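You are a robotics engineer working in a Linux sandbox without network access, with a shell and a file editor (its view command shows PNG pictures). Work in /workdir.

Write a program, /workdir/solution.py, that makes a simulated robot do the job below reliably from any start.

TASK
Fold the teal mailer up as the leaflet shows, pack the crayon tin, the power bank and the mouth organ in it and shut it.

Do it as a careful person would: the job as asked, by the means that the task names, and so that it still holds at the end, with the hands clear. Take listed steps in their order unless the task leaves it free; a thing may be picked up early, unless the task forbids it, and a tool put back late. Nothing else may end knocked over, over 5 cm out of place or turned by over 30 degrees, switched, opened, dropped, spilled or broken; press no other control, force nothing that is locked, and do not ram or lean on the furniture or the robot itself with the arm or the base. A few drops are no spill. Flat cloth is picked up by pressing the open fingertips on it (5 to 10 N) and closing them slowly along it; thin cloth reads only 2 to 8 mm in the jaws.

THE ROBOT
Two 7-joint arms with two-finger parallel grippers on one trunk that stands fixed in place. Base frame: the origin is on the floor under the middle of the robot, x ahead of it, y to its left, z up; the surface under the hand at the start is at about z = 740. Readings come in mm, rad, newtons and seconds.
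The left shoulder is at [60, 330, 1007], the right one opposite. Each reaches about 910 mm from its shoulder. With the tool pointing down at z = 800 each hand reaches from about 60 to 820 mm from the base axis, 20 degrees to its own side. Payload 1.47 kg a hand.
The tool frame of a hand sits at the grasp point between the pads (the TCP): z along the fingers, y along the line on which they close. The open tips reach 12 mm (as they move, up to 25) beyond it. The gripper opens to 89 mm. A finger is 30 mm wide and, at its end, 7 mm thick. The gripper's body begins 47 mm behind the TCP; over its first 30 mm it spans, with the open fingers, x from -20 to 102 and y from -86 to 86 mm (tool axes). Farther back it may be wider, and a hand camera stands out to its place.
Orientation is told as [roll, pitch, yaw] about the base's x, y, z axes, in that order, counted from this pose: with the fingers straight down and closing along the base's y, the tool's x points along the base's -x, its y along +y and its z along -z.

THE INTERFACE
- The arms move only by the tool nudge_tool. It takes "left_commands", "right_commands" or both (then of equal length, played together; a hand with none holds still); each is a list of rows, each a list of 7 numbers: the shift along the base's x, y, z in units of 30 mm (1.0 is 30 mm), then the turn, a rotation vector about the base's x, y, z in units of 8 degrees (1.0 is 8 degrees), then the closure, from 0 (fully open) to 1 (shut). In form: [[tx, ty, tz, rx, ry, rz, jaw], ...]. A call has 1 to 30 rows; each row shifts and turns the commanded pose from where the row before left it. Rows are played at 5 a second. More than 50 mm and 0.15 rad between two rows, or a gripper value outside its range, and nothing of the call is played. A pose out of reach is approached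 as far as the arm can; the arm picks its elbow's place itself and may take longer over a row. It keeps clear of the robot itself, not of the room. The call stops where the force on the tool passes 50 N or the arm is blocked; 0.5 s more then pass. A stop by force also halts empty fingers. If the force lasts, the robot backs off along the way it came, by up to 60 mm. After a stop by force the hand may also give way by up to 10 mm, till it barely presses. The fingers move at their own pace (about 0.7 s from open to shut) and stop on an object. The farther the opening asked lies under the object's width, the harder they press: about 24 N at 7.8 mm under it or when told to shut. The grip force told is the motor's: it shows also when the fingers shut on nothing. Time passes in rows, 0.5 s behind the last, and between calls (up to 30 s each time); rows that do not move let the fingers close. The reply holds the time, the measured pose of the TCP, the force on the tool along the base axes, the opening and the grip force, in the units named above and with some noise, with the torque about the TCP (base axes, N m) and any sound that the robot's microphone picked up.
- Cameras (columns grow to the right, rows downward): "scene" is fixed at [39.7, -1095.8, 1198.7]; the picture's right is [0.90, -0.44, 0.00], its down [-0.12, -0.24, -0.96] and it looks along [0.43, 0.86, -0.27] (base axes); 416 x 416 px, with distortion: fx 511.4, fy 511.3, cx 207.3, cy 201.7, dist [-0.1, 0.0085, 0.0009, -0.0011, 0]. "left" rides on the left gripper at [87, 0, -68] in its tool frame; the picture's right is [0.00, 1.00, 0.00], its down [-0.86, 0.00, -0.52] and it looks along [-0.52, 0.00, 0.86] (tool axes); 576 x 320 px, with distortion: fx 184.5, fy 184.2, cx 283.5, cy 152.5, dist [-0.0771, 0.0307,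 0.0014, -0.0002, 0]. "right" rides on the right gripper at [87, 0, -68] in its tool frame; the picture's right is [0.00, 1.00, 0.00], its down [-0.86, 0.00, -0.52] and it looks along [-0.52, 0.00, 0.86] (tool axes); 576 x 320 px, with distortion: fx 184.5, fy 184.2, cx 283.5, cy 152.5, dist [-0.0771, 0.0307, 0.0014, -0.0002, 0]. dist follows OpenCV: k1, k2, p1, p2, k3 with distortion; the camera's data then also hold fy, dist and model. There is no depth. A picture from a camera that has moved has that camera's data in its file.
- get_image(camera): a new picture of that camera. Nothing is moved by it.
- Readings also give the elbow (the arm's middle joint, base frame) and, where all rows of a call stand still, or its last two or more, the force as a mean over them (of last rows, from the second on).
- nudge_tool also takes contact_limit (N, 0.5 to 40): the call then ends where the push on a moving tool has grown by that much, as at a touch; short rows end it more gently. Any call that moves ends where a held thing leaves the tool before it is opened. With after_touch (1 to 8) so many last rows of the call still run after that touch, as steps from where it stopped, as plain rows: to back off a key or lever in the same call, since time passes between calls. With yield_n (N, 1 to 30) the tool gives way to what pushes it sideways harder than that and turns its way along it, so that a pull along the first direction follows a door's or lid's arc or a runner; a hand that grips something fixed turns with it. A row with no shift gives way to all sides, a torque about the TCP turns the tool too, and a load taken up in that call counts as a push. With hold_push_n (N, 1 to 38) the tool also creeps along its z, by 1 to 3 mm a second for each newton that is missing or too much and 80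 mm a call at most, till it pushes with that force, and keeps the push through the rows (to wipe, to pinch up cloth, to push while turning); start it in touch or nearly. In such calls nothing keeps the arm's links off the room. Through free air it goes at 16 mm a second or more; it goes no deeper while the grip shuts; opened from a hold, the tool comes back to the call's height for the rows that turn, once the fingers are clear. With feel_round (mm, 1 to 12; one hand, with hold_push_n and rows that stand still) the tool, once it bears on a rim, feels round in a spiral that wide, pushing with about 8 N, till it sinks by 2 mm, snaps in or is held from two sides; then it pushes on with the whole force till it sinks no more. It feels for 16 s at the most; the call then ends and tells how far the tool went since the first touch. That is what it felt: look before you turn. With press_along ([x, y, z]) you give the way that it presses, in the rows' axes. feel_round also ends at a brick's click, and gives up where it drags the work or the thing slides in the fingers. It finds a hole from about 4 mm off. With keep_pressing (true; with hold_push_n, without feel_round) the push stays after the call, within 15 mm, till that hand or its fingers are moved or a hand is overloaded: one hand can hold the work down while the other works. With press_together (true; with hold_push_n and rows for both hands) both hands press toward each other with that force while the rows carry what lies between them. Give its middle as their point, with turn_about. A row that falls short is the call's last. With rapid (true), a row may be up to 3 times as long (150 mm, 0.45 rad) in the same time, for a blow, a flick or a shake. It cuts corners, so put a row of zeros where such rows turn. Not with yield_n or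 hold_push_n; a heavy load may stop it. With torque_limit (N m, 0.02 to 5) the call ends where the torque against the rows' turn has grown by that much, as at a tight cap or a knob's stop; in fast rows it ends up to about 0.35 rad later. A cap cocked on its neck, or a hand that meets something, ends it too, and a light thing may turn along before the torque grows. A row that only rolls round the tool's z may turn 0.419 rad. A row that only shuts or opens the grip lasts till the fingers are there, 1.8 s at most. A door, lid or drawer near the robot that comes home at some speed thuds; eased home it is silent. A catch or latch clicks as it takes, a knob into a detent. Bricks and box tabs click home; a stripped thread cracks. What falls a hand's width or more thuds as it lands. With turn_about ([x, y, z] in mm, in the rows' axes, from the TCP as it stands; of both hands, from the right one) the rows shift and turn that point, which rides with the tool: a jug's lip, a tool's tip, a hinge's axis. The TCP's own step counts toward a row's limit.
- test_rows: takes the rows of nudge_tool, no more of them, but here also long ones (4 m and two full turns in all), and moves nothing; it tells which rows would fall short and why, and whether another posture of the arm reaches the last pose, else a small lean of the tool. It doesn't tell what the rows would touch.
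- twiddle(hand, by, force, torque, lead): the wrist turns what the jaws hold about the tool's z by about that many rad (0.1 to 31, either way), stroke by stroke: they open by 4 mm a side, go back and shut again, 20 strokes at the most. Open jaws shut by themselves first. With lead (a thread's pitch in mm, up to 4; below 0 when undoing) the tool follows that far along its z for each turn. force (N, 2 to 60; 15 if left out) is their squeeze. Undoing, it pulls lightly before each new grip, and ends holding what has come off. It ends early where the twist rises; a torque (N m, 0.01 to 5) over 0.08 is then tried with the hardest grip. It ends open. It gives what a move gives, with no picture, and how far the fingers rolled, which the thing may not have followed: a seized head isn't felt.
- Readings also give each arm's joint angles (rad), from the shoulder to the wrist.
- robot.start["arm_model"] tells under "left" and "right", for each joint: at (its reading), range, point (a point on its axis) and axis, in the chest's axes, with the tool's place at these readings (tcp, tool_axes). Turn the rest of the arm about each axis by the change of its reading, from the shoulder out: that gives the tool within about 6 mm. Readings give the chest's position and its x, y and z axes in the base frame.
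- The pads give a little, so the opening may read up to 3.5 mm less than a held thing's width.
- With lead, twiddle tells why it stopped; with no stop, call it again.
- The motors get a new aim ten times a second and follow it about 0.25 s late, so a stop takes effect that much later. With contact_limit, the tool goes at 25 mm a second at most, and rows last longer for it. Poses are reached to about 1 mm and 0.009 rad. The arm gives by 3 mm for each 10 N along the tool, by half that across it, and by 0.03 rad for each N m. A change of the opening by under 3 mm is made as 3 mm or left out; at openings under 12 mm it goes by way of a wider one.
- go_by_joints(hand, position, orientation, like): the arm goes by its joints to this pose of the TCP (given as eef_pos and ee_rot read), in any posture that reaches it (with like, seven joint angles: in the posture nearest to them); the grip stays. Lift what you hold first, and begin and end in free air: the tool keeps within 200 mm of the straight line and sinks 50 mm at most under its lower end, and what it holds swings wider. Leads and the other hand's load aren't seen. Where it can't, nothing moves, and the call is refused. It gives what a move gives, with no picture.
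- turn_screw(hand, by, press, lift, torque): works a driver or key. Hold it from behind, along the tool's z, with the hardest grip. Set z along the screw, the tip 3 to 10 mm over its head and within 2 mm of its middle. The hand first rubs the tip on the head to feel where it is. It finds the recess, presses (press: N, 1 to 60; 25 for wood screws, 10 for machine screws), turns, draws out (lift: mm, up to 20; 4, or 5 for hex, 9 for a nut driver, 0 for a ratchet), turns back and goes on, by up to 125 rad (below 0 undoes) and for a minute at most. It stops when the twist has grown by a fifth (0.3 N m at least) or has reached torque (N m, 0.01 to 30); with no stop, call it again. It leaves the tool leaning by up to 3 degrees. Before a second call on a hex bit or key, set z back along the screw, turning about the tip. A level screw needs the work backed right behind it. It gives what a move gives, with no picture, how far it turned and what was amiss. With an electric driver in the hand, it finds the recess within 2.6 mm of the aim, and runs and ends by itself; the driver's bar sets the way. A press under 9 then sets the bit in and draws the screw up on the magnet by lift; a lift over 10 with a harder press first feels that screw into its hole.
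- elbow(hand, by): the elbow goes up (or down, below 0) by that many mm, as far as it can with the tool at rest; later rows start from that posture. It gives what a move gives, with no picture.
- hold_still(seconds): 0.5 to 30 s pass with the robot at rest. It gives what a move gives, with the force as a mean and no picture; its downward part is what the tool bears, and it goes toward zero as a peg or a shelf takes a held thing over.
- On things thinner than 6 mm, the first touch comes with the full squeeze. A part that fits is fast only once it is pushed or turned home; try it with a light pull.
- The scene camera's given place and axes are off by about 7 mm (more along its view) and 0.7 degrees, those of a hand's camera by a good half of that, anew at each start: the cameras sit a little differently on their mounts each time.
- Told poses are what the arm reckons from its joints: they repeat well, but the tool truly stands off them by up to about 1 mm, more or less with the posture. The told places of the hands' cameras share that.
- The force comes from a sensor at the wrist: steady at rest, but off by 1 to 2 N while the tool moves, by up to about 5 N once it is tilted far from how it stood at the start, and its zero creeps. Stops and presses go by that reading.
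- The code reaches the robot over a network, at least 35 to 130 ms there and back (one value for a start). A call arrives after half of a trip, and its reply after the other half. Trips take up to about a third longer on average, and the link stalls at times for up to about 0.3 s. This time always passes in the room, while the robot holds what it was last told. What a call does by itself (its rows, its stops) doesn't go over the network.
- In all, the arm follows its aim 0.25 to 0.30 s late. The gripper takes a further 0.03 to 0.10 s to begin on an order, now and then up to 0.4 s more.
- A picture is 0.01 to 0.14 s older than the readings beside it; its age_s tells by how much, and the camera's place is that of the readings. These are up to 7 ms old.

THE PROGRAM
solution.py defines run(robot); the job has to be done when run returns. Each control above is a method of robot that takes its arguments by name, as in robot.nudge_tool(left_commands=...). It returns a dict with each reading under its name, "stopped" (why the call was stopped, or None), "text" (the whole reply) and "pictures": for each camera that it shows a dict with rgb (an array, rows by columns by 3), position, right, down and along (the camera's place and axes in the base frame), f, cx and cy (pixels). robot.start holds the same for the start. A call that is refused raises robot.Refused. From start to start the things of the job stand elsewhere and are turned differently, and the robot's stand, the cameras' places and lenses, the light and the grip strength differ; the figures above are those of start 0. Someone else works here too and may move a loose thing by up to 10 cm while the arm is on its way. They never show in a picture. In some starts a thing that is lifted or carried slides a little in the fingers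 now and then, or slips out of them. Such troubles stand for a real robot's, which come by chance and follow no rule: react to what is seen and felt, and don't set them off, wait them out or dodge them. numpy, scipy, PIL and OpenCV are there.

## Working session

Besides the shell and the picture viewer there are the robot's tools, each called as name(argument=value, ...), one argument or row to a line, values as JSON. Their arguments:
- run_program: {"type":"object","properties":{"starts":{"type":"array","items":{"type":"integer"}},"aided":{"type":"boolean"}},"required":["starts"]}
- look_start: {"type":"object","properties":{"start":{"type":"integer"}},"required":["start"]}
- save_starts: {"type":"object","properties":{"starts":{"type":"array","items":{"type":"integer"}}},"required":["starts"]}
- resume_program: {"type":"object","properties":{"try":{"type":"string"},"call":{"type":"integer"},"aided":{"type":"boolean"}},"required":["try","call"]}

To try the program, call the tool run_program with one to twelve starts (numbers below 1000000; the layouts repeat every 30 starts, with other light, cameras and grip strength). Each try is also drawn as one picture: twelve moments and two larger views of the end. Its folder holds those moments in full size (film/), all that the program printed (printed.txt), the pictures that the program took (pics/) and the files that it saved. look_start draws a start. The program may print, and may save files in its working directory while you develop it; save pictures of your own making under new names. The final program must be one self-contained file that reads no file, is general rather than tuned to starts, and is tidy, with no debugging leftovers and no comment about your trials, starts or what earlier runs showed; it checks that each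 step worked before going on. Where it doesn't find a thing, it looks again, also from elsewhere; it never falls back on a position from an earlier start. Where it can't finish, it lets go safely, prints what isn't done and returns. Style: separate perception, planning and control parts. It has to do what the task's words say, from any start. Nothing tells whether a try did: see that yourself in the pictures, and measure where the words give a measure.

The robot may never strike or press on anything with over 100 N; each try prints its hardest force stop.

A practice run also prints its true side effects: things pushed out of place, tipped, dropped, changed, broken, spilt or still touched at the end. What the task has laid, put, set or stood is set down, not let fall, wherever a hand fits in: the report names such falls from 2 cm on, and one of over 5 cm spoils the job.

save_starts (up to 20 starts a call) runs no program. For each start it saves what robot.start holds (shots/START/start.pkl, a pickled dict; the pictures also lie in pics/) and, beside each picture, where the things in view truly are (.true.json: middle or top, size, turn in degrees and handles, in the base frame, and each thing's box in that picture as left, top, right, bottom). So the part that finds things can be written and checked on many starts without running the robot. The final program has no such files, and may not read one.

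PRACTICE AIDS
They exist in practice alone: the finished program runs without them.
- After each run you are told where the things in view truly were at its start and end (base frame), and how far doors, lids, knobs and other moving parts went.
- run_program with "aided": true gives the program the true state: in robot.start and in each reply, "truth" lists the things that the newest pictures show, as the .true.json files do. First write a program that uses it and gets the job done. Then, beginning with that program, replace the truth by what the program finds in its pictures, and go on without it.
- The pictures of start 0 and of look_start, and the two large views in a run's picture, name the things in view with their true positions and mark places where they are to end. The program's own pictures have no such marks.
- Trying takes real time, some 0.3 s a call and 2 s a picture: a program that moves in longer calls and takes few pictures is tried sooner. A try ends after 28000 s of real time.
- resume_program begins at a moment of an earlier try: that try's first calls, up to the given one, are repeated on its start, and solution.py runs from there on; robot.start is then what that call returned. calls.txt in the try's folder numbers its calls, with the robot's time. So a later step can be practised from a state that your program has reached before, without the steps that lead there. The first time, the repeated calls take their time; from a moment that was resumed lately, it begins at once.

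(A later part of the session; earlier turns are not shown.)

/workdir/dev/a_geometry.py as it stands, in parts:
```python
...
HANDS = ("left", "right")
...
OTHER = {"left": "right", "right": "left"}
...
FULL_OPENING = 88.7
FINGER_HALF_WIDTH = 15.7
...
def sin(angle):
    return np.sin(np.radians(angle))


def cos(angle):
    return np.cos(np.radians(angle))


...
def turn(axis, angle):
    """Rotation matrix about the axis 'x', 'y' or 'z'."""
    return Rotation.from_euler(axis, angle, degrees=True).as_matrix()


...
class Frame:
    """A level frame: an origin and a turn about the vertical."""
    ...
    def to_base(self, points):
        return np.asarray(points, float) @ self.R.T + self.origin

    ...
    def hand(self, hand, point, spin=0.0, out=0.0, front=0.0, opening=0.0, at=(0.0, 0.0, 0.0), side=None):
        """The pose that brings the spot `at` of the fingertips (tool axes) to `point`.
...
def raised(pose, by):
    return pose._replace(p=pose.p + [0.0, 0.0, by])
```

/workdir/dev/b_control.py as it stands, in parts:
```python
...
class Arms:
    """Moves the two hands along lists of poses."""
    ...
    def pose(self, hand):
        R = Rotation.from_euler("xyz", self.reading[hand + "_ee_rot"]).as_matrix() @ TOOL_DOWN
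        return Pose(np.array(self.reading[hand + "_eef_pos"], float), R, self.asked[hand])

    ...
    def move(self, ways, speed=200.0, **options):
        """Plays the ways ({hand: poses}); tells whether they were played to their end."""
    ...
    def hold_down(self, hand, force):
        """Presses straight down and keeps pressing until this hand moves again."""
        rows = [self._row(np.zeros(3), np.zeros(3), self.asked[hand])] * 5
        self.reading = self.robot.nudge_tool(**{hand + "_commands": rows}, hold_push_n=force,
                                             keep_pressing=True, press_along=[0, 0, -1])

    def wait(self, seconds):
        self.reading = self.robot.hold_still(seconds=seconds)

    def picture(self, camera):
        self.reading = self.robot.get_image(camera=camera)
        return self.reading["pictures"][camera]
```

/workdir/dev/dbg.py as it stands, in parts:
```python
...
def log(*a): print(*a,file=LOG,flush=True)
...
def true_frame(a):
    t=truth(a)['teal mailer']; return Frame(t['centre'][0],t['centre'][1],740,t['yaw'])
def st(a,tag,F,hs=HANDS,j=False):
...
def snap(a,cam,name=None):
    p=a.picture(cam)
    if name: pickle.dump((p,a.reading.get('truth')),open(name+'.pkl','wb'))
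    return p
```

View /workdir/z.png

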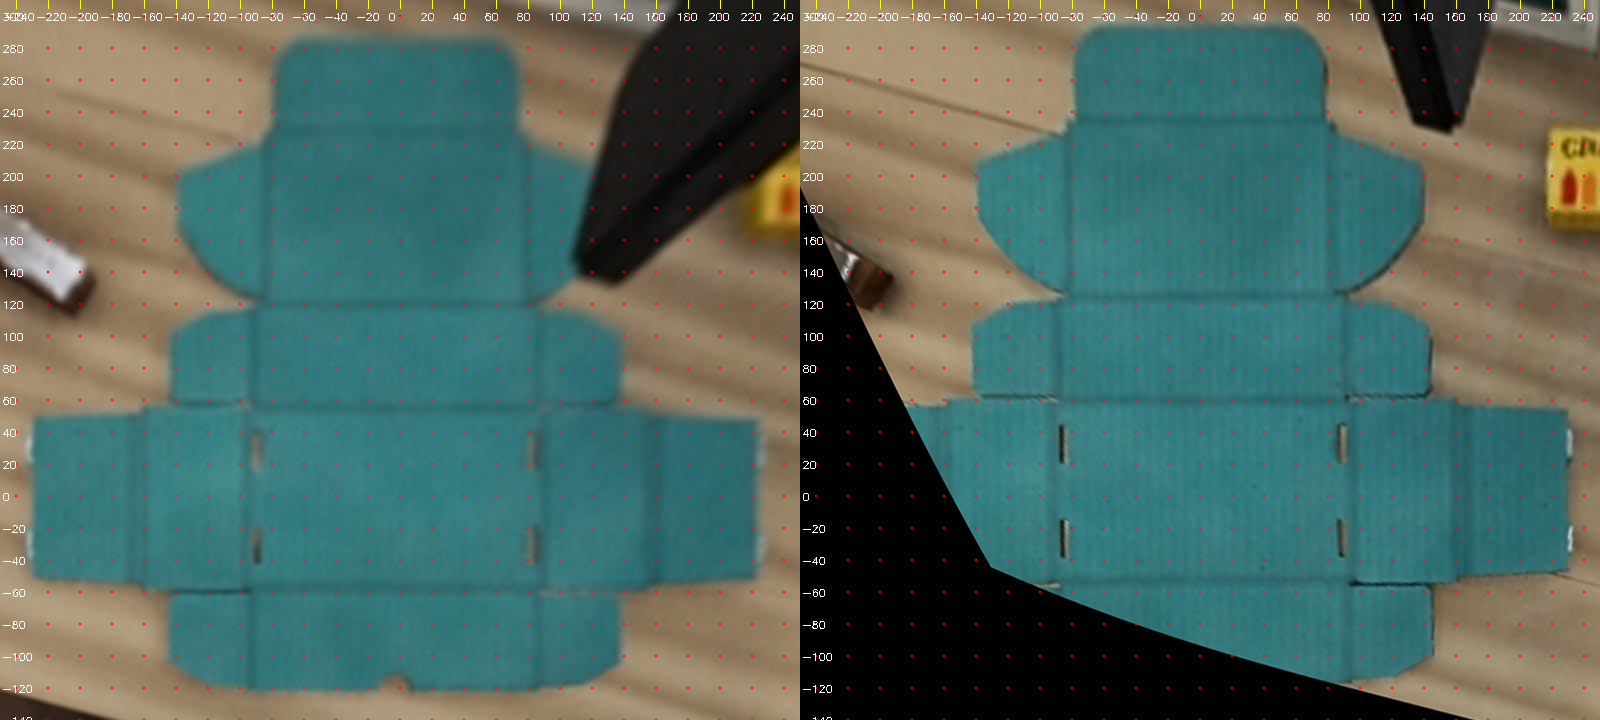

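```bash
cd /workdir; cat > dev/e_plan.py <<'E'

# ======================================================================================== planning

CARD = 3.0
WALL_HINGE_Y = 56.5
EAR_HINGE_X = 89.9
SIDE_HINGE_X = 93.2
WALL = 65.1
TURN_PIVOT = np.array([0.0, 55.0, 0.0])


def on_back_wall(x, radius, angle):
    """A point on the outer face of the back wall, or of the lid in line with it."""
    return (x, WALL_HINGE_Y + radius * cos(angle) + CARD / 2 * sin(angle),
            CARD / 2 * (1 - cos(angle)) + radius * sin(angle))


def on_front_wall(x, radius, angle):
    x, y, z = on_back_wall(x, radius, angle)
    return x, -y, z


def wing_lift_way(frame, angles):
    """The open right hand carries the lid up on the edge of its wing."""
    at = (FINGER_HALF_WIDTH, -FULL_OPENING / 2, -26.0)
    return [frame.hand("right", on_back_wall(137, 124, a), out=50, front=0.75 * max(a - 20, 0),
                       opening=FULL_OPENING, at=at) for a in angles]


def back_push_way(frame, stations):
    """The shut right hand pushes the back wall forward; stations are (radius, angle)."""
    return [frame.hand("right", on_back_wall(40, r, a), spin=180, at=(-FINGER_HALF_WIDTH, 0, 0))
            for r, a in stations]


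def front_push_way(frame, angles):
    """The shut right hand lifts the front wall from below and folds it over."""
    return [frame.hand("right", on_front_wall(-30, 52, a), spin=0, front=np.interp(a, [60, 130], [35, 10]),
                       at=(-FINGER_HALF_WIDTH, 0, 0)) for a in angles]


def ear_way(frame, hand, end, angles):
    """The shut hand sweeps an ear inward; end is 1 for the back ear and -1 for the front ear."""
    way = []
    for a in angles:
        radius = np.interp(a, [90, 120], [32, 42])
        off = FINGER_HALF_WIDTH * abs(cos(a)) + CARD / 2
        point = (EAR_HINGE_X + radius * cos(a) + off * sin(a),
                 end * (WALL_HINGE_Y + 1 - radius * sin(a) + off * cos(a)), 22)
        out, front = (55, np.interp(a, [0, 90], [0, 15])) if end > 0 else (42, 0)
        way.append(frame.hand(hand, point, out=out, front=front, at=(0, 5, 0)))
    return way


def backed_off(pose, by):
    return pose._replace(p=pose.p - pose.R[:, 2] * by)

E
cat > dev/ops.py <<'E'

def arc(a0,a1,step=12):
    return np.linspace(a0,a1,max(2,int(np.ceil(abs(a1-a0)/step))+1))
HOME=lambda h: Frame(430,0,740,-90).hand(h,(230,0,270),spin=30)
def travel(a,goals,z=None):
    """up, across, down"""
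    ways={}
    for h,g in goals.items():
        p=a.pose(h); top=740+(z or 0)
        ways[h]=[p._replace(p=np.array([*p.p[:2],max(p.p[2],top)])),g._replace(p=np.array([*g.p[:2],max(g.p[2],top)])),g]
    return a.move(ways)
def hold(a,h,pose,force=25):
    a.move({h:[raised(pose,25),raised(pose,6)]},speed=150); a.move({h:[raised(pose,-1)]},speed=30); a.hold_down(h,force)
def lift(a,h,by=30):
    a.move({h:[raised(a.pose(h),by)]})

def turn_stroke(a,F,hand,spot,by):
    c=F.to_base(TURN_PIVOT); q=F.to_base([*spot,0])-c
    def tipat(h,p,z): return Frame(p[0],p[1],740,-90).hand(h,(0,0,z),spin=30)
    pin=OTHER[hand]
    travel(a,{pin:tipat(pin,c,30),hand:tipat(hand,c+q,30)},100)
    a.move({pin:[tipat(pin,c,8),tipat(pin,c,0.5)],hand:[tipat(hand,c+q,8),tipat(hand,c+q,0.3)]},speed=40); st(a,'pin',F)
    a.move({pin:[None],hand:[tipat(hand,c+turn('z',t)@q,0.3) for t in arc(0,by,3)[1:]]},speed=55); st(a,'turned',F)
    a.move({h:[raised(a.pose(h),40)] for h in HANDS})

def pull(a,F,G):
    Y=52+FINGER_HALF_WIDTH
    travel(a,{h:F.hand(h,(200,Y+10,30)) for h in HANDS},100)
    a.move({h:[F.hand(h,(200,Y+10,8)),F.hand(h,(200,Y+10,0.3))] for h in HANDS},speed=40); st(a,'down',F)
    a.move({h:[G.hand(h,(200,Y,0.3)),None] for h in HANDS},speed=40); st(a,'pulled',G,j=True)
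    a.move({h:[G.hand(h,(200,Y+5,0.5)),G.hand(h,(200,Y+5,60))] for h in HANDS}); st(a,'up',G,())

def raise_lid(a,F,edge):
    W=FINGER_HALF_WIDTH
    seesaw=lambda z:F.hand('left',(45,edge-22,z),at=(-W,0,0),spin=0)
    under=F.hand('right',(114,180,25),out=50,opening=FULL_OPENING,at=(0,-FULL_OPENING/2,0))
    travel(a,{'left':seesaw(12),'right':backed_off(under,100)},60); st(a,'ready',F,j=True)
    a.move({'left':[seesaw(-4.5),None]},speed=15); st(a,'seesaw',F)
    a.move({'left':[None],'right':[under]},speed=100); st(a,'under',F,j=True)
    a.move({'left':[seesaw(40)]},speed=40); st(a,'rest',F)
    hold(a,'left',F.hand('left',(25,-38,3),front=28,at=(W,0,0)),28); st(a,'held',F,j=True)
    for a0,a1 in((20,50),(50,90),(90,118)):
        a.move({'right':wing_lift_way(F,arc(a0,a1,6))},speed=80); st(a,'lift%d'%a1,F,j=True)
    snap(a,'scene'); a.wait(5)
    way=wing_lift_way(F,arc(118,50,6))
    a.move({'right':way+[backed_off(way[-1],90)]},speed=120); st(a,'released',F)
    lift(a,'left')

def fold_back(a,F):
    W=FINGER_HALF_WIDTH
    flap=F.hand('left',(130,-10,3),out=45,at=(0,-5,0))
    p=a.pose('right')
    behind=F.hand('right',(40,205,170),spin=180,at=(-W,0,0))
    a.move({'left':[raised(flap,40)],'right':[F.hand('right',(230,150,260),spin=90),raised(behind,90)]})
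    hold(a,'left',flap,28); st(a,'held',F,j=True)
    a.move({'right':[behind]}); st(a,'behind',F,j=True)
    a.move({'right':back_push_way(F,[(200,90),(190,112),(120,120),(52,128)])},speed=80); st(a,'128',F,j=True)
    for x in(135,142,148):
        a.move({'right':back_push_way(F,[(52,x)])+[None]},speed=30); st(a,str(x),F)
    snap(a,'scene'); a.wait(20); st(a,'wait',F)
    out=F.hand('right',(40,140,70),spin=180,at=(-W,0,0))
    a.move({'right':back_push_way(F,[(52,130),(55,112)])+[out,raised(out,200)]},speed=120); st(a,'released',F)
    lift(a,'left')

def fold_front(a,F):
    base=F.hand('left',(70,15,3),out=50,at=(0,-5,0))
    way=front_push_way(F,[-8]); start=backed_off(way[0],0)._replace(p=way[0].p+F.R@[0,-25,0])
    a.move({'left':[raised(base,40)],'right':[F.hand('right',(200,40,270),spin=90),F.hand('right',(120,-120,150),spin=20,front=20),raised(start,60)]})
    hold(a,'left',base,30); st(a,'held',F,j=True)
    a.move({'right':[start,None]+way},speed=100); st(a,'under',F,j=True)
    for a0,a1 in((-8,30),(30,90),(90,135),(135,142),(142,148)):
        a.move({'right':front_push_way(F,arc(a0,a1))+[None]},speed=50); st(a,'front%d'%a1,F)
    snap(a,'scene'); a.wait(20); st(a,'wait',F)
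    way=front_push_way(F,arc(148,68)); a.move({'right':way+[raised(way[-1],60)]},speed=80); st(a,'released',F)
    lift(a,'left')
E
cat > dev/x2.py <<'E'
EDGE={14:281}
def run(robot):
    a=Arms(robot); F=true_frame(a); log(F.origin,F.yaw); edge=281
    a.move({h:[a.pose(h)._replace(opening=0)] for h in HANDS})
    turn_stroke(a,F,'left',(-190,52+25),20+3.5)
    F=true_frame(a); log(F.origin,F.yaw)
    pull(a,F,Frame(edge+87,F.origin[1],740,-90))
    snap(a,'scene');F=true_frame(a); log(F.origin,F.yaw)
    raise_lid(a,F,edge-F.origin[0])
    snap(a,'scene');F=true_frame(a); log(F.origin,F.yaw)
    fold_back(a,F)
    snap(a,'scene');F=true_frame(a); log(F.origin,F.yaw)
    fold_front(a,F)
    snap(a,'scene'); st(a,'end',F)
E
./mk dev/ops.py dev/x2.py
```

```text
(no output)
```

run_program(
  starts=[14],
  aided=true,
)

```text
start 14: the program crashed; ended at 19 s after 10 calls; force stops 0; side effects: none; picture: runs/016_start14/film.png
truly, at the start (base frame, mm): teal mailer middle [439.0, 1.0, 741.0], turned -110.0 degrees; crayon tin middle [649.0, -248.0, 748.0], turned -6.0 degrees; teal mailer inside top [443.0, 0.0, 743.0], turned -110.0 degrees; power bank middle [496.0, -311.0, 748.0], turned 132.0 degrees; mouth organ middle [455.0, 364.0, 749.0], turned 91.0 degrees; teal mailer left outer wall middle [483.0, 119.0, 741.0], turned to -0.0 degrees (shut 90.0, open 0.0); teal mailer left front ear middle [397.0, 139.0, 741.0], turned to -0.0 degrees (shut 90.0, open 0.0); teal mailer left wall top middle [495.0, 153.0, 741.0], turned to 0.0 degrees (shut 90.0, open 0.0); teal mailer left inner wall middle [507.0, 186.0, 741.0], turned to 0.0 degrees (shut 90.0, open 0.0); teal mailer left back ear middle [561.0, 79.0, 741.0], turned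 to 0.0 degrees (shut 90.0, open 0.0); teal mailer front wall middle [356.0, 32.0, 741.0], turned to 0.0 degrees (shut 90.0, open 0.0); teal mailer back wall middle [523.0, -30.0, 741.0], turned to -0.0 degrees (shut 90.0, open 0.0); teal mailer left lid wing middle [641.0, 39.0, 741.0], turned to 0.0 degrees (shut 90.0, open 0.0); teal mailer right wall top middle [383.0, -151.0, 741.0], turned to 0.0 degrees (shut 90.0, open 0.0); teal mailer right inner wall middle [371.0, -184.0, 741.0], turned to 0.0 degrees (shut 90.0, open 0.0); teal mailer right back ear middle [481.0, -137.0, 741.0], turned to 0.0 degrees (shut 90.0, open 0.0)
truly, at the end (base frame, mm): teal mailer middle [368.0, -4.0, 742.0], turned -90.0 degrees; crayon tin middle [649.0, -248.0, 748.0], turned -6.0 degrees; teal mailer inside top [372.0, -4.0, 743.0], turned -90.0 degrees; power bank middle [496.0, -311.0, 748.0], turned 132.0 degrees; mouth organ middle [455.0, 364.0, 749.0], turned 91.0 degrees; teal mailer left inner wall middle [369.0, 193.0, 742.0], turned to 0.0 degrees (shut 90.0, open 0.0); teal mailer right inner wall middle [367.0, -201.0, 742.0], turned to 0.0 degrees (shut 90.0, open 0.0); teal mailer right back ear middle [455.0, -119.0, 742.0], turned to 0.0 degrees (shut 90.0, open 0.0); teal mailer right wall top middle [367.0, -166.0, 742.0], turned to 0.0 degrees (shut 90.0, open 0.0); teal mailer left wall top middle [369.0, 158.0, 742.0], turned to -0.0 degrees (shut 90.0, open 0.0); teal mailer left back ear middle [456.0, 111.0, 742.0], turned to 0.0 degrees (shut 90.0, open 0.0); teal mailer right outer wall middle [367.0, -130.0, 742.0], turned to -0.0 degrees (shut 90.0, open 0.0); teal mailer left outer wall middle [368.0, 122.0, 742.0], turned to 0.0 degrees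 (shut 90.0, open 0.0); teal mailer right lid wing middle [544.0, -111.0, 742.0], turned to 0.0 degrees (shut 90.0, open 0.0); teal mailer left lid wing middle [545.0, 101.0, 742.0], turned to 0.0 degrees (shut 90.0, open 0.0); teal mailer right front ear middle [280.0, -119.0, 742.0], turned to 0.0 degrees (shut 90.0, open 0.0)
truly, parts that move: teal mailer left outer wall turns from 90 (shut) to 0 (open) degrees: -0 at the start, -0 to -0 on the way, 0 at the end; teal mailer left front ear turns from 90 (shut) to 0 (open) degrees: -0 at the start, -0 to -0 on the way, 0 at the end; teal mailer left wall top turns from 90 (shut) to 0 (open) degrees: 0 at the start, -0.1 to 0 on the way, -0 at the end; teal mailer left inner wall turns from 90 (shut) to 0 (open) degrees: 0 at the start, 0 to 0.1 on the way, 0 at the end; teal mailer left back ear turns from 90 (shut) to 0 (open) degrees: 0 at the start, 0 to 0 on the way, 0 at the end; teal mailer front wall turns from 90 (shut) to 0 (open) degrees: 0 at the start, 0 to 0 on the way, 0 at the end; teal mailer back wall turns from 90 (shut) to 0 (open) degrees: -0 at the start, -0 to -0 on the way, -0 at the end; teal mailer left lid wing turns from 90 (shut) to 0 (open) degrees: 0 at the start, 0 to 0 on the way, 0 at the end
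Traceback (most recent call last):
  File "solution.py", line 346, in run
    raise_lid(a,F,edge-F.origin[0])
    ~~~~~~~~~^^^^^^^^^^^^^^^^^^^^^^
  File "solution.py", line 299, in raise_lid
    travel(a,{'left':seesaw(12),'right':backed_off(under,100)},60); st(a,'ready',F,j=True)
    ~~~~~~^^^^^^^^^^^^^^^^^^^^^^^^^^^^^^^^^^^^^^^^^^^^^^^^^^^^^^^^
  File "solution.py", line 271, in travel
    p=a.pose(h); top=740+(z or 0)
  File "solution.py", line 109, in pose
    R = Rotation.from_euler("xyz", self.reading[hand + "_ee_rot"]).as_matrix() @ TOOL_DOWN
                                   ~~~~~~~~~~~~^^^^^^^^^^^^^^^^^^
KeyError: 'left_ee_rot'
```

```bash
cd /workdir; ./lg | cut -c1-300
```

```text
[439.   1. 740.] -110.0
6s pin l[-190.0,76.7,0.2] F[0.1,0.0,0.1] o0 r[-0.8,54.7,2.9] F[0.9,-2.1,6.9] o0 M[0,0,1] y0 t0 
8s turned l[-183.8,1.6,3.1] F[-0.7,2.8,5.3] o0 r[-0.8,54.8,2.9] F[0.9,-1.8,6.8] o0 M[2,-2,2] y2 t0 
[437.   0. 740.] -108.0
13s down l[-200.5,77.3,0.2] F[0.1,0.0,0.1] o0 r[200.0,78.0,0.6] F[-0.2,0.2,0.2] o0 M[0,0,2] y0 t0 
17s pulled l[-198.9,68.1,0.3] F[-0.1,0.1,0.2] o0 J[2,11,16,144,-7,26,-156] r[198.8,66.6,0.7] F[-0.2,0.2,-0.3] o0 J[62,13,-40,144,19,27,-174] M[4,0,2] y0 t0 
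19s up M[4,0,2] y0 t0 
[368.  -4. 740.] -90.0
```

```bash
cd /workdir; python3 - <<'E'
import re
s=open('dev/b_control.py').read()
s=s.replace('''        self.reading = self.robot.get_image(camera=camera)
        return self.reading["pictures"][camera]''','''        reply = self.robot.get_image(camera=camera)
        self.reading = {**self.reading, **reply}
        return reply["pictures"][camera]''')
open('dev/b_control.py','w').write(s)
E
cat > dev/x3.py <<'E'
def stroke(a,F,depth,spin,steps,speed,z=0.3):
    c=F.to_base(TURN_PIVOT)
    def tipat(h,p,z): return Frame(p[0],p[1],740,-90).hand(h,(0,0,z),spin=30)
    def push(t,z):
        o=c+turn('z',t)@(F.origin-c); return Frame(o[0],o[1],740,F.yaw+t).hand('left',(190,52+24,z),spin=spin)
    travel(a,{'right':tipat('right',c,30),'left':push(0,30)},60)
    a.move({'right':[tipat('right',c,8),tipat('right',c,3-depth)],'left':[push(0,8),push(0,z)]},speed=40); st(a,'pin',F)
    t0=0
    for t in steps:
        a.move({'right':[None],'left':[push(u,z) for u in arc(t0,t,3)[1:]]},speed=speed); st(a,'turned%d'%t,F); t0=t
    a.move({h:[raised(a.pose(h),40)] for h in HANDS})
def run(robot):
    a=Arms(robot); F=true_frame(a); log(F.origin,F.yaw); edge=281
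    a.move({h:[a.pose(h)._replace(opening=0)] for h in HANDS})
    stroke(a,true_frame(a),2.5,180,[2,3,4,6,10],30)
    stroke(a,true_frame(a),1.0,180,[15],55)
    stroke(a,true_frame(a),2.5,180,[15],55)
    stroke(a,true_frame(a),1.0,90,[4,6,10],30)
E
./mk dev/ops.py dev/x3.py
```

```text
(no output)
```

run_program(
  starts=[14],
  aided=true,
)

```text
start 14: the program ran to its end; ended at 34 s after 23 calls; force stops 0; side effects: none; picture: runs/017_start14/film.png
truly, at the start (base frame, mm): teal mailer middle [439.0, 1.0, 741.0], turned -110.0 degrees; crayon tin middle [649.0, -248.0, 748.0], turned -6.0 degrees; teal mailer inside top [443.0, 0.0, 743.0], turned -110.0 degrees; power bank middle [496.0, -311.0, 748.0], turned 132.0 degrees; mouth organ middle [455.0, 364.0, 749.0], turned 91.0 degrees; teal mailer left outer wall middle [483.0, 119.0, 741.0], turned to -0.0 degrees (shut 90.0, open 0.0); teal mailer left front ear middle [397.0, 139.0, 741.0], turned to -0.0 degrees (shut 90.0, open 0.0); teal mailer left wall top middle [495.0, 153.0, 741.0], turned to 0.0 degrees (shut 90.0, open 0.0); teal mailer left inner wall middle [507.0, 186.0, 741.0], turned to 0.0 degrees (shut 90.0, open 0.0); teal mailer left back ear middle [561.0, 79.0, 741.0], turned to 0.0 degrees (shut 90.0, open 0.0); teal mailer front wall middle [356.0, 32.0, 741.0], turned to 0.0 degrees (shut 90.0, open 0.0); teal mailer back wall middle [523.0, -30.0, 741.0], turned to -0.0 degrees (shut 90.0, open 0.0); teal mailer left lid wing middle [641.0, 39.0, 741.0], turned to 0.0 degrees (shut 90.0, open 0.0); teal mailer right wall top middle [383.0, -151.0, 741.0], turned to 0.0 degrees (shut 90.0, open 0.0); teal mailer right inner wall middle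 [371.0, -184.0, 741.0], turned to 0.0 degrees (shut 90.0, open 0.0); teal mailer right back ear middle [481.0, -137.0, 741.0], turned to 0.0 degrees (shut 90.0, open 0.0)
truly, at the end (base frame, mm): teal mailer middle [415.0, -25.0, 741.0], turned -79.0 degrees; crayon tin middle [649.0, -248.0, 748.0], turned -6.0 degrees; teal mailer inside top [419.0, -24.0, 743.0], turned -79.0 degrees; power bank middle [496.0, -311.0, 748.0], turned 132.0 degrees; mouth organ middle [455.0, 364.0, 749.0], turned 91.0 degrees; teal mailer back wall middle [503.0, -8.0, 741.0], turned to -0.0 degrees (shut 90.0, open 0.0); teal mailer left inner wall middle [378.0, 168.0, 742.0], turned to 0.0 degrees (shut 90.0, open 0.0); teal mailer left wall top middle [385.0, 134.0, 742.0], turned to -0.0 degrees (shut 90.0, open 0.0); teal mailer left outer wall middle [391.0, 98.0, 742.0], turned to 0.0 degrees (shut 90.0, open 0.0); teal mailer left back ear middle [479.0, 104.0, 742.0], turned to 0.0 degrees (shut 90.0, open 0.0); teal mailer right back ear middle [523.0, -122.0, 742.0], turned to 0.0 degrees (shut 90.0, open 0.0); teal mailer lid middle [588.0, 8.0, 742.0], turned to 0.0 degrees (shut 90.0, open 0.0); teal mailer right outer wall middle [439.0, -149.0, 742.0], turned to 0.0 degrees (shut 90.0, open 0.0); teal mailer front wall middle [328.0, -42.0, 742.0], turned to 0.0 degrees (shut 90.0, open 0.0); teal mailer left lid wing middle [568.0, 112.0, 742.0], turned to 0.0 degrees (shut 90.0, open 0.0); teal mailer left front ear middle [307.0, 71.0, 742.0], turned to 0.0 degrees (shut 90.0, open 0.0)
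truly, parts that move: teal mailer left outer wall turns from 90 (shut) to 0 (open) degrees: -0 at the start, -0 to -0 on the way, 0 at the end; teal mailer left front ear turns from 90 (shut) to 0 (open) degrees: -0 at the start, -0 to -0 on the way, 0 at the end; teal mailer left wall top turns from 90 (shut) to 0 (open) degrees: 0 at the start, -0.1 to 0 on the way, -0 at the end; teal mailer left inner wall turns from 90 (shut) to 0 (open) degrees: 0 at the start, 0 to 0.1 on the way, 0 at the end; teal mailer left back ear turns from 90 (shut) to 0 (open) degrees: 0 at the start, 0 to 0 on the way, 0 at the end; teal mailer front wall turns from 90 (shut) to 0 (open) degrees: 0 at the start, 0 to 0 on the way, 0 at the end; teal mailer back wall turns from 90 (shut) to 0 (open) degrees: -0 at the start, -0 to -0 on the way, -0 at the end; teal mailer left lid wing turns from 90 (shut) to 0 (open) degrees: 0 at the start, 0 to 0 on the way, 0 at the end
```

```bash
cd /workdir; ./lg | cut -c1-300
```

```text
[439.   1. 740.] -110.0
8s pin l[-189.3,75.9,0.0] F[0.1,-0.2,1.2] o0 r[-0.1,54.3,2.9] F[1.2,-1.3,4.4] o0 M[0,0,2] y0 t0 
9s turned2 l[-190.6,69.2,0.1] F[0.1,0.0,0.2] o0 r[-0.3,54.3,2.9] F[1.8,-1.6,4.7] o0 M[0,0,1] y0 t0 
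10s turned3 l[-191.1,66.3,0.6] F[-0.0,0.3,0.1] o0 r[-0.6,54.4,2.9] F[0.5,-0.8,3.9] o0 M[0,0,1] y0 t0 
11s turned4 l[-190.9,63.2,1.0] F[-0.3,1.1,0.1] o0 r[-0.7,54.3,2.8] F[1.0,-1.0,5.5] o0 M[1,-1,1] y1 t0 
12s turned6 l[-191.2,56.0,0.2] F[0.3,1.3,1.7] o0 r[-0.7,54.1,2.9] F[-0.1,-0.6,3.3] o0 M[3,-1,1] y3 t0 
13s turned10 l[-190.5,42.1,0.0] F[0.3,0.7,0.5] o0 r[-0.7,54.2,2.8] F[0.2,-1.1,4.6] o0 M[7,-3,2] y7 t0 
17s pin l[-190.2,75.8,0.5] F[0.0,-0.2,0.1] o0 r[-0.2,55.5,3.2] F[0.1,0.1,1.7] o0 M[0,0,1] y0 t0 
18s turned15 l[-189.3,26.5,0.5] F[-0.2,0.4,0.4] o0 r[-0.2,55.0,3.0] F[0.4,-0.5,2.0] o0 M[10,-10,2] y9 t0 
22s pin l[-190.1,75.6,0.3] F[0.2,0.0,0.2] o0 r[0.3,54.9,2.9] F[1.3,-1.3,6.3] o0 M[0,0,2] y0 t0 
23s turned15 l[-188.5,25.9,0.4] F[-0.1,1.1,-0.2] o0 r[-0.2,54.6,2.9] F[1.0,-1.6,5.9] o0 M[10,-4,2] y11 t0 
29s pin l[-190.3,75.2,0.0] F[0.2,0.1,0.1] o0 r[-0.1,55.5,3.0] F[-0.1,-0.8,2.0] o0 M[0,0,2] y0 t0 
31s turned4 l[-191.4,63.2,0.0] F[0.1,0.1,-0.1] o0 r[-0.1,55.5,2.9] F[0.2,0.2,2.1] o0 M[0,0,1] y0 t0 
32s turned6 l[-190.8,57.1,0.8] F[0.1,1.2,1.2] o0 r[-0.1,55.2,2.9] F[0.3,-0.5,3.0] o0 M[1,0,2] y1 t0 
33s turned10 l[-189.8,44.3,2.7] F[-0.3,2.6,5.1] o0 r[-0.1,55.3,3.1] F[0.4,-1.2,3.1] o0 M[3,-1,2] y3 t0 
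```

```bash
cd /workdir
sed -i 's/F.hand(h,(200,Y+10,\([0-9.]*\)))/F.hand(h,(200,Y+10,\1),spin=180)/g; s/G.hand(h,(200,\(Y[+5]*\),\([0-9.]*\)))/G.hand(h,(200,\1,\2),spin=180)/g' dev/ops.py; grep -n "spin=180" dev/ops.py | head -5
sed -i '/turn_stroke/d' dev/x2.py; ./mk dev/ops.py dev/x2.py
```

```text
28:    travel(a,{h:F.hand(h,(200,Y+10,30),spin=180) for h in HANDS},100)
29:    a.move({h:[F.hand(h,(200,Y+10,8),spin=180),F.hand(h,(200,Y+10,0.3),spin=180)] for h in HANDS},speed=40); st(a,'down',F)
30:    a.move({h:[G.hand(h,(200,Y,0.3),spin=180),None] for h in HANDS},speed=40); st(a,'pulled',G,j=True)
31:    a.move({h:[G.hand(h,(200,Y+5,0.5),spin=180),G.hand(h,(200,Y+5,60),spin=180)] for h in HANDS}); st(a,'up',G,())
53:    behind=F.hand('right',(40,205,170),spin=180,at=(-W,0,0))
```

run_program(
  starts=[14],
  aided=true,
)

```text
start 14: the program ran to its end; ended at 143 s after 50 calls; force stops 0; side effects: none; picture: runs/018_start14/film.png
truly, at the start (base frame, mm): teal mailer middle [439.0, 1.0, 741.0], turned -110.0 degrees; crayon tin middle [649.0, -248.0, 748.0], turned -6.0 degrees; teal mailer inside top [443.0, 0.0, 743.0], turned -110.0 degrees; power bank middle [496.0, -311.0, 748.0], turned 132.0 degrees; mouth organ middle [455.0, 364.0, 749.0], turned 91.0 degrees; teal mailer left outer wall middle [483.0, 119.0, 741.0], turned to -0.0 degrees (shut 90.0, open 0.0); teal mailer left front ear middle [397.0, 139.0, 741.0], turned to -0.0 degrees (shut 90.0, open 0.0); teal mailer left wall top middle [495.0, 153.0, 741.0], turned to 0.0 degrees (shut 90.0, open 0.0); teal mailer left inner wall middle [507.0, 186.0, 741.0], turned to 0.0 degrees (shut 90.0, open 0.0); teal mailer left back ear middle [561.0, 79.0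, 741.0], turned to 0.0 degrees (shut 90.0, open 0.0); teal mailer front wall middle [356.0, 32.0, 741.0], turned to 0.0 degrees (shut 90.0, open 0.0); teal mailer back wall middle [523.0, -30.0, 741.0], turned to -0.0 degrees (shut 90.0, open 0.0); teal mailer left lid wing middle [641.0, 39.0, 741.0], turned to 0.0 degrees (shut 90.0, open 0.0); teal mailer right wall top middle [383.0, -151.0, 741.0], turned to 0.0 degrees (shut 90.0, open 0.0); teal mailer right inner wall middle [371.0, -184.0, 741.0], turned to 0.0 degrees (shut 90.0, open 0.0); teal mailer right back ear middle [481.0, -137.0, 741.0], turned to 0.0 degrees (shut 90.0, open 0.0)
truly, at the end (base frame, mm): teal mailer middle [370.0, 4.0, 741.0], turned -85.0 degrees; crayon tin middle [649.0, -248.0, 748.0], turned -6.0 degrees; teal mailer inside top [374.0, 4.0, 743.0], turned -85.0 degrees; power bank middle [496.0, -311.0, 748.0], turned 132.0 degrees; mouth organ middle [455.0, 364.0, 749.0], turned 91.0 degrees; teal mailer left outer wall middle [359.0, 130.0, 742.0], turned to 0.0 degrees (shut 90.0, open 0.0); teal mailer left front ear middle [297.0, 113.0, 772.0], turned to -12.8 degrees (shut 90.0, open 0.0); teal mailer left wall top middle [356.0, 165.0, 742.0], turned to 0.5 degrees (shut 90.0, open 0.0); teal mailer left back ear middle [448.0, 126.0, 742.0], turned to 0.0 degrees (shut 90.0, open 0.0); teal mailer front wall middle [312.0, -1.0, 774.0], turned to 87.3 degrees (shut 90.0, open 0.0); teal mailer left inner wall middle [353.0, 201.0, 742.0], turned to 0.0 degrees (shut 90.0, open 0.0); teal mailer back wall middle [459.0, 12.0, 741.0], turned to -0.0 degrees (shut 90.0, open 0.0); teal mailer left lid wing middle [537.0, 125.0, 742.0], turned to 0.0 degrees (shut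 90.0, open 0.0); teal mailer right front ear middle [317.0, -115.0, 772.0], turned to -12.8 degrees (shut 90.0, open 0.0); teal mailer lid middle [546.0, 19.0, 742.0], turned to 0.1 degrees (shut 90.0, open 0.0); teal mailer right outer wall middle [381.0, -121.0, 742.0], turned to 0.0 degrees (shut 90.0, open 0.0)
truly, parts that move: teal mailer left outer wall turns from 90 (shut) to 0 (open) degrees: -0 at the start, -0.1 to -0 on the way, 0 at the end; teal mailer left front ear turns from 90 (shut) to 0 (open) degrees: -0 at the start, -27.3 to -0 on the way, -12.8 at the end; teal mailer left wall top turns from 90 (shut) to 0 (open) degrees: 0 at the start, 0 to 0.5 on the way, 0.5 at the end; teal mailer left inner wall turns from 90 (shut) to 0 (open) degrees: 0 at the start, 0 to 0 on the way, 0 at the end; teal mailer left back ear turns from 90 (shut) to 0 (open) degrees: 0 at the start, 0 to 0 on the way, 0 at the end; teal mailer front wall turns from 90 (shut) to 0 (open) degrees: 0 at the start, -5.4 to 146.2 on the way, 87.3 at the end; teal mailer back wall turns from 90 (shut) to 0 (open) degrees: -0 at the start, -2.5 to -0 on the way, -0 at the end; teal mailer left lid wing turns from 90 (shut) to 0 (open) degrees: 0 at the start, 0 to 0 on the way, 0 at the end
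```

```bash
cd /workdir; ./lg | cut -c1-300
```

```text
[439.   1. 740.] -110.0
[439.   1. 740.] -110.0
9s down l[-199.4,76.8,0.2] F[-0.0,-0.2,0.0] o0 r[200.2,76.9,0.0] F[-0.1,0.1,-0.2] o0 M[0,0,1] y0 t0 
14s pulled l[-199.3,67.1,0.3] F[0.1,0.2,0.0] o0 J[47,11,-27,144,12,26,11] r[198.9,67.7,0.5] F[0.3,-0.0,-0.1] o0 J[49,11,-28,144,12,26,10] M[6,-1,2] y0 t0 
15s up M[6,-1,2] y0 t0 
[367.  -5. 740.] -90.0
23s ready l[-43.0,-124.0,11.7] F[0.3,-0.2,0.3] o0 J[77,0,-19,155,-1,25,-121] r[162.1,181.5,124.0] F[1.2,-0.4,-0.8] o89 J[-72,85,86,121,-46,51,-149] M[0,0,2] y0 t0 
25s seesaw l[-44.1,-123.0,-3.1] F[1.0,-1.2,3.0] o0 r[162.3,181.4,123.9] F[1.0,-0.5,-0.7] o89 M[0,-1,16] y0 t9 fW=-4
28s under l[-45.0,-123.8,-3.6] F[-0.1,-1.9,2.8] o0 J[77,3,-19,155,3,22,-125] r[86.5,181.3,59.4] F[1.2,-0.4,-1.0] o89 J[-61,87,77,120,-54,39,-144] M[-10,-1,15] y4 t8 bW=-2 fW=-5 RLidWg=-2
29s rest l[-45.5,-123.1,39.8] F[0.1,-0.0,-0.2] o0 r[86.4,181.2,59.3] F[1.2,-0.4,-0.9] o89 M[-10,1,2] y4 t0 fW=-1
34s held l[-24.6,-23.9,9.6] F[-8.9,-4.7,27.6] o0 J[73,10,-21,147,-72,19,-59] r[86.2,180.9,59.6] F[1.0,-0.1,-0.9] o89 J[-61,87,77,120,-54,39,-144] M[-10,1,1] y4 t0 
36s lift50 l[-24.5,-23.9,9.6] F[-8.8,-4.5,27.8] o0 J[73,10,-21,147,-72,19,-59] r[88.3,144.3,117.3] F[1.4,0.1,-0.7] o89 J[-71,78,77,137,-73,20,-140] M[-10,1,1] y4 t0 
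39s lift90 l[-24.5,-23.8,9.6] F[-8.1,-4.0,26.4] o0 J[73,10,-21,147,-72,19,-59] r[87.9,54.4,147.6] F[1.7,0.2,-0.6] o89 J[-87,87,74,155,-140,18,-109] M[-10,1,1] y4 t0 
40s lift118 l[-24.4,-23.8,9.6] F[-8.8,-4.3,27.3] o0 J[73,10,-21,147,-72,19,-59] r[88.7,-13.0,132.5] F[2.0,0.4,-0.5] o89 J[-107,103,47,164,-176,16,-125] M[-10,1,1] y4 t0 
50s released l[-24.2,-23.7,9.6] F[-8.3,-4.0,27.0] o0 r[156.9,122.9,171.1] F[1.5,-0.2,-0.5] o89 M[-9,1,1] y4 t0 
[368.   5. 740.] -86.0
62s held l[-127.2,-9.9,6.5] F[-1.4,-3.0,27.1] o0 J[37,45,-42,148,-83,-74,-91] r[39.8,220.7,260.2] F[-0.3,0.2,0.1] o0 J[-1,39,53,67,-30,88,42] M[1,0,2] y0 t0 
63s behind l[-127.2,-9.9,6.5] F[-1.7,-3.5,27.7] o0 J[37,45,-42,148,-83,-74,-91] r[39.4,220.7,170.4] F[-0.5,0.2,0.2] o0 J[-6,41,53,80,-33,75,45] M[1,0,2] y0 t0 
69s 128 l[-127.2,-9.8,6.4] F[-1.5,-3.0,26.4] o0 J[37,45,-42,148,-83,-74,-91] r[40.2,41.5,41.9] F[0.0,0.2,0.1] o0 J[-16,24,57,128,-30,42,58] M[1,0,2] y0 t0 
70s 135 l[-127.0,-9.7,6.4] F[-1.5,-3.1,26.6] o0 r[40.5,36.7,40.2] F[0.2,-0.1,-0.3] o0 M[1,0,2] y0 t0 
71s 142 l[-127.0,-9.7,6.4] F[-1.5,-3.0,26.5] o0 r[39.7,31.9,34.5] F[-0.2,0.1,-0.2] o0 M[1,0,2] y0 t0 
72s 148 l[-127.0,-9.7,6.4] F[-1.6,-3.0,26.6] o0 r[40.3,28.8,30.3] F[-0.3,0.1,0.0] o0 M[1,0,2] y0 t0 
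92s wait l[-127.0,-9.6,6.4] F[-1.3,-2.7,26.6] o0 r[40.3,28.9,30.4] F[-0.2,0.3,0.0] o0 M[1,0,2] y0 t0 
96s released l[-127.0,-9.6,6.4] F[-1.9,-2.9,28.0] o0 r[40.8,155.6,269.9] F[0.3,-0.1,0.0] o0 M[1,0,2] y0 t0 
[368.   5. 740.] -86.0
107s held l[-67.1,14.8,8.0] F[-4.9,-4.9,28.9] o0 J[38,48,-35,140,-76,-76,-85] r[-30.9,-146.0,44.0] F[1.3,0.4,0.3] o0 J[-6,-48,100,153,33,22,-118] M[0,0,1] y0 t0 
109s under l[-66.8,15.9,8.1] F[-3.0,-3.0,28.7] o0 J[38,48,-35,140,-76,-76,-85] r[-30.6,-123.6,-15.1] F[1.2,-5.6,0.3] o0 J[-26,-47,119,151,37,9,-120] M[1,1,1] y1 t0 fW=6
111s front30 l[-66.8,16.0,8.1] F[-2.5,-3.5,30.3] o0 r[-29.2,-114.9,18.4] F[1.7,-1.6,-2.7] o0 M[1,2,1] y1 t0 fW=35
114s front90 l[-66.7,16.1,8.1] F[-2.2,-3.4,30.2] o0 r[-30.8,-72.5,47.9] F[0.7,-3.3,-0.4] o0 M[1,2,1] y1 t0 fW=88
116s front135 l[-66.6,16.1,8.1] F[-2.2,-3.3,30.1] o0 r[-29.9,-35.8,37.8] F[0.3,-1.7,1.9] o0 M[1,2,1] y1 t0 fW=133
118s front142 l[-66.6,16.2,8.1] F[-2.1,-3.2,29.9] o0 r[-30.0,-33.1,33.4] F[0.6,-3.7,6.1] o0 M[1,2,1] y1 t0 fW=138 LfE=-6 RfE=-6
119s front148 l[-66.6,16.2,8.1] F[-2.2,-2.9,29.8] o0 r[-30.1,-29.3,28.9] F[2.7,-6.2,10.6] o0 M[1,2,1] y1 t0 fW=145 LfE=-21 RfE=-21
139s wait l[-66.7,16.6,8.0] F[-1.8,-2.3,29.7] o0 r[-30.0,-28.5,27.7] F[1.0,-4.3,7.9] o0 M[1,2,1] y1 t0 fW=146 LfE=-27 RfE=-27
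142s released l[-66.7,16.7,8.0] F[-1.9,-2.5,30.0] o0 r[-29.6,-90.3,98.5] F[1.1,0.2,0.7] o0 M[1,2,1] y1 t0 fW=87 LfE=-13 RfE=-13
143s end l[-66.4,13.7,24.6] F[0.2,0.2,-0.2] o0 r[-29.7,-89.8,98.1] F[0.9,0.5,0.4] o0 M[1,2,1] y1 t0 fW=87 LfE=-13 RfE=-13
```

```bash
cd /workdir; python3 - <<'E'
s=open('dev/ops.py').read()
s=s.replace('''    under=F.hand('right',(114,180,25),out=50,opening=FULL_OPENING,at=(0,-FULL_OPENING/2,0))
    travel(a,{'left':seesaw(12),'right':backed_off(under,100)},60); st(a,'ready',F,j=True)
    a.move({'left':[seesaw(-4.5),None]},speed=15); st(a,'seesaw',F)
    a.move({'left':[None],'right':[under]},speed=100); st(a,'under',F,j=True)
''','''    under=lambda x,z:F.hand('right',(x,180,z),out=45,opening=FULL_OPENING,at=(0,-FULL_OPENING/2,0))
    travel(a,{'left':seesaw(12),'right':under(165,40)},60); st(a,'ready',F,j=True)
    a.move({'left':[seesaw(-6.5),None]},speed=15); st(a,'seesaw',F)
    a.move({'left':[None],'right':[under(160,12),None,under(114,12)]},speed=100); st(a,'under',F,j=True)
''')
open('dev/ops.py','w').write(s)
s=open('dev/e_plan.py').read()
s=s.replace("out=50, front=0.75","out=45, front=0.75")
open('dev/e_plan.py','w').write(s)
E
./mk dev/ops.py dev/x2.py
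```

```text
(no output)
```

run_program(
  starts=[14],
  aided=true,
)

```text
start 14: the program ran to its end; ended at 138 s after 51 calls; force stops 0; side effects: none; picture: runs/019_start14/film.png
truly, at the start (base frame, mm): teal mailer middle [439.0, 1.0, 741.0], turned -110.0 degrees; crayon tin middle [649.0, -248.0, 748.0], turned -6.0 degrees; teal mailer inside top [443.0, 0.0, 743.0], turned -110.0 degrees; power bank middle [496.0, -311.0, 748.0], turned 132.0 degrees; mouth organ middle [455.0, 364.0, 749.0], turned 91.0 degrees; teal mailer left outer wall middle [483.0, 119.0, 741.0], turned to -0.0 degrees (shut 90.0, open 0.0); teal mailer left front ear middle [397.0, 139.0, 741.0], turned to -0.0 degrees (shut 90.0, open 0.0); teal mailer left wall top middle [495.0, 153.0, 741.0], turned to 0.0 degrees (shut 90.0, open 0.0); teal mailer left inner wall middle [507.0, 186.0, 741.0], turned to 0.0 degrees (shut 90.0, open 0.0); teal mailer left back ear middle [561.0, 79.0, 741.0], turned to 0.0 degrees (shut 90.0, open 0.0); teal mailer front wall middle [356.0, 32.0, 741.0], turned to 0.0 degrees (shut 90.0, open 0.0); teal mailer back wall middle [523.0, -30.0, 741.0], turned to -0.0 degrees (shut 90.0, open 0.0); teal mailer left lid wing middle [641.0, 39.0, 741.0], turned to 0.0 degrees (shut 90.0, open 0.0); teal mailer right wall top middle [383.0, -151.0, 741.0], turned to 0.0 degrees (shut 90.0, open 0.0); teal mailer right inner wall middle [371.0, -184.0, 741.0], turned to 0.0 degrees (shut 90.0, open 0.0); teal mailer right back ear middle [481.0, -137.0, 741.0], turned to 0.0 degrees (shut 90.0, open 0.0)
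truly, at the end (base frame, mm): teal mailer middle [368.0, 9.0, 742.0], turned -87.0 degrees; crayon tin middle [649.0, -248.0, 748.0], turned -6.0 degrees; teal mailer inside top [372.0, 9.0, 743.0], turned -87.0 degrees; power bank middle [496.0, -311.0, 748.0], turned 132.0 degrees; mouth organ middle [455.0, 364.0, 749.0], turned 91.0 degrees; teal mailer left outer wall middle [361.0, 135.0, 742.0], turned to 0.0 degrees (shut 90.0, open 0.0); teal mailer left wall top middle [359.0, 171.0, 742.0], turned to 0.4 degrees (shut 90.0, open 0.0); teal mailer left back ear middle [449.0, 129.0, 742.0], turned to 0.0 degrees (shut 90.0, open 0.0); teal mailer left front ear middle [274.0, 119.0, 742.0], turned to 1.3 degrees (shut 90.0, open 0.0); teal mailer left inner wall middle [357.0, 206.0, 742.0], turned to 0.0 degrees (shut 90.0, open 0.0); teal mailer back wall middle [457.0, 14.0, 741.0], turned to -0.0 degrees (shut 90.0, open 0.0); teal mailer front wall middle [280.0, 4.0, 742.0], turned to 0.1 degrees (shut 90.0, open 0.0); teal mailer left lid wing middle [539.0, 125.0, 742.0], turned to 0.5 degrees (shut 90.0, open 0.0); teal mailer lid middle [544.0, 19.0, 742.0], turned to 0.2 degrees (shut 90.0, open 0.0); teal mailer right front ear middle [287.0, -110.0, 742.0], turned to 0.2 degrees (shut 90.0, open 0.0); teal mailer right outer wall middle [375.0, -117.0, 742.0], turned to 0.0 degrees (shut 90.0, open 0.0)
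truly, parts that move: teal mailer left outer wall turns from 90 (shut) to 0 (open) degrees: -0 at the start, -0 to 0.9 on the way, 0 at the end; teal mailer left front ear turns from 90 (shut) to 0 (open) degrees: -0 at the start, -0 to 1.6 on the way, 1.3 at the end; teal mailer left wall top turns from 90 (shut) to 0 (open) degrees: 0 at the start, 0 to 0.4 on the way, 0.4 at the end; teal mailer left inner wall turns from 90 (shut) to 0 (open) degrees: 0 at the start, 0 to 0.1 on the way, 0 at the end; teal mailer left back ear turns from 90 (shut) to 0 (open) degrees: 0 at the start, 0 to 0 on the way, 0 at the end; teal mailer front wall turns from 90 (shut) to 0 (open) degrees: 0 at the start, -3.7 to 0.1 on the way, 0.1 at the end; teal mailer back wall turns from 90 (shut) to 0 (open) degrees: -0 at the start, -0.6 to -0 on the way, -0 at the end; teal mailer left lid wing turns from 90 (shut) to 0 (open) degrees: 0 at the start, 0 to 0.5 on the way, 0.5 at the end
```

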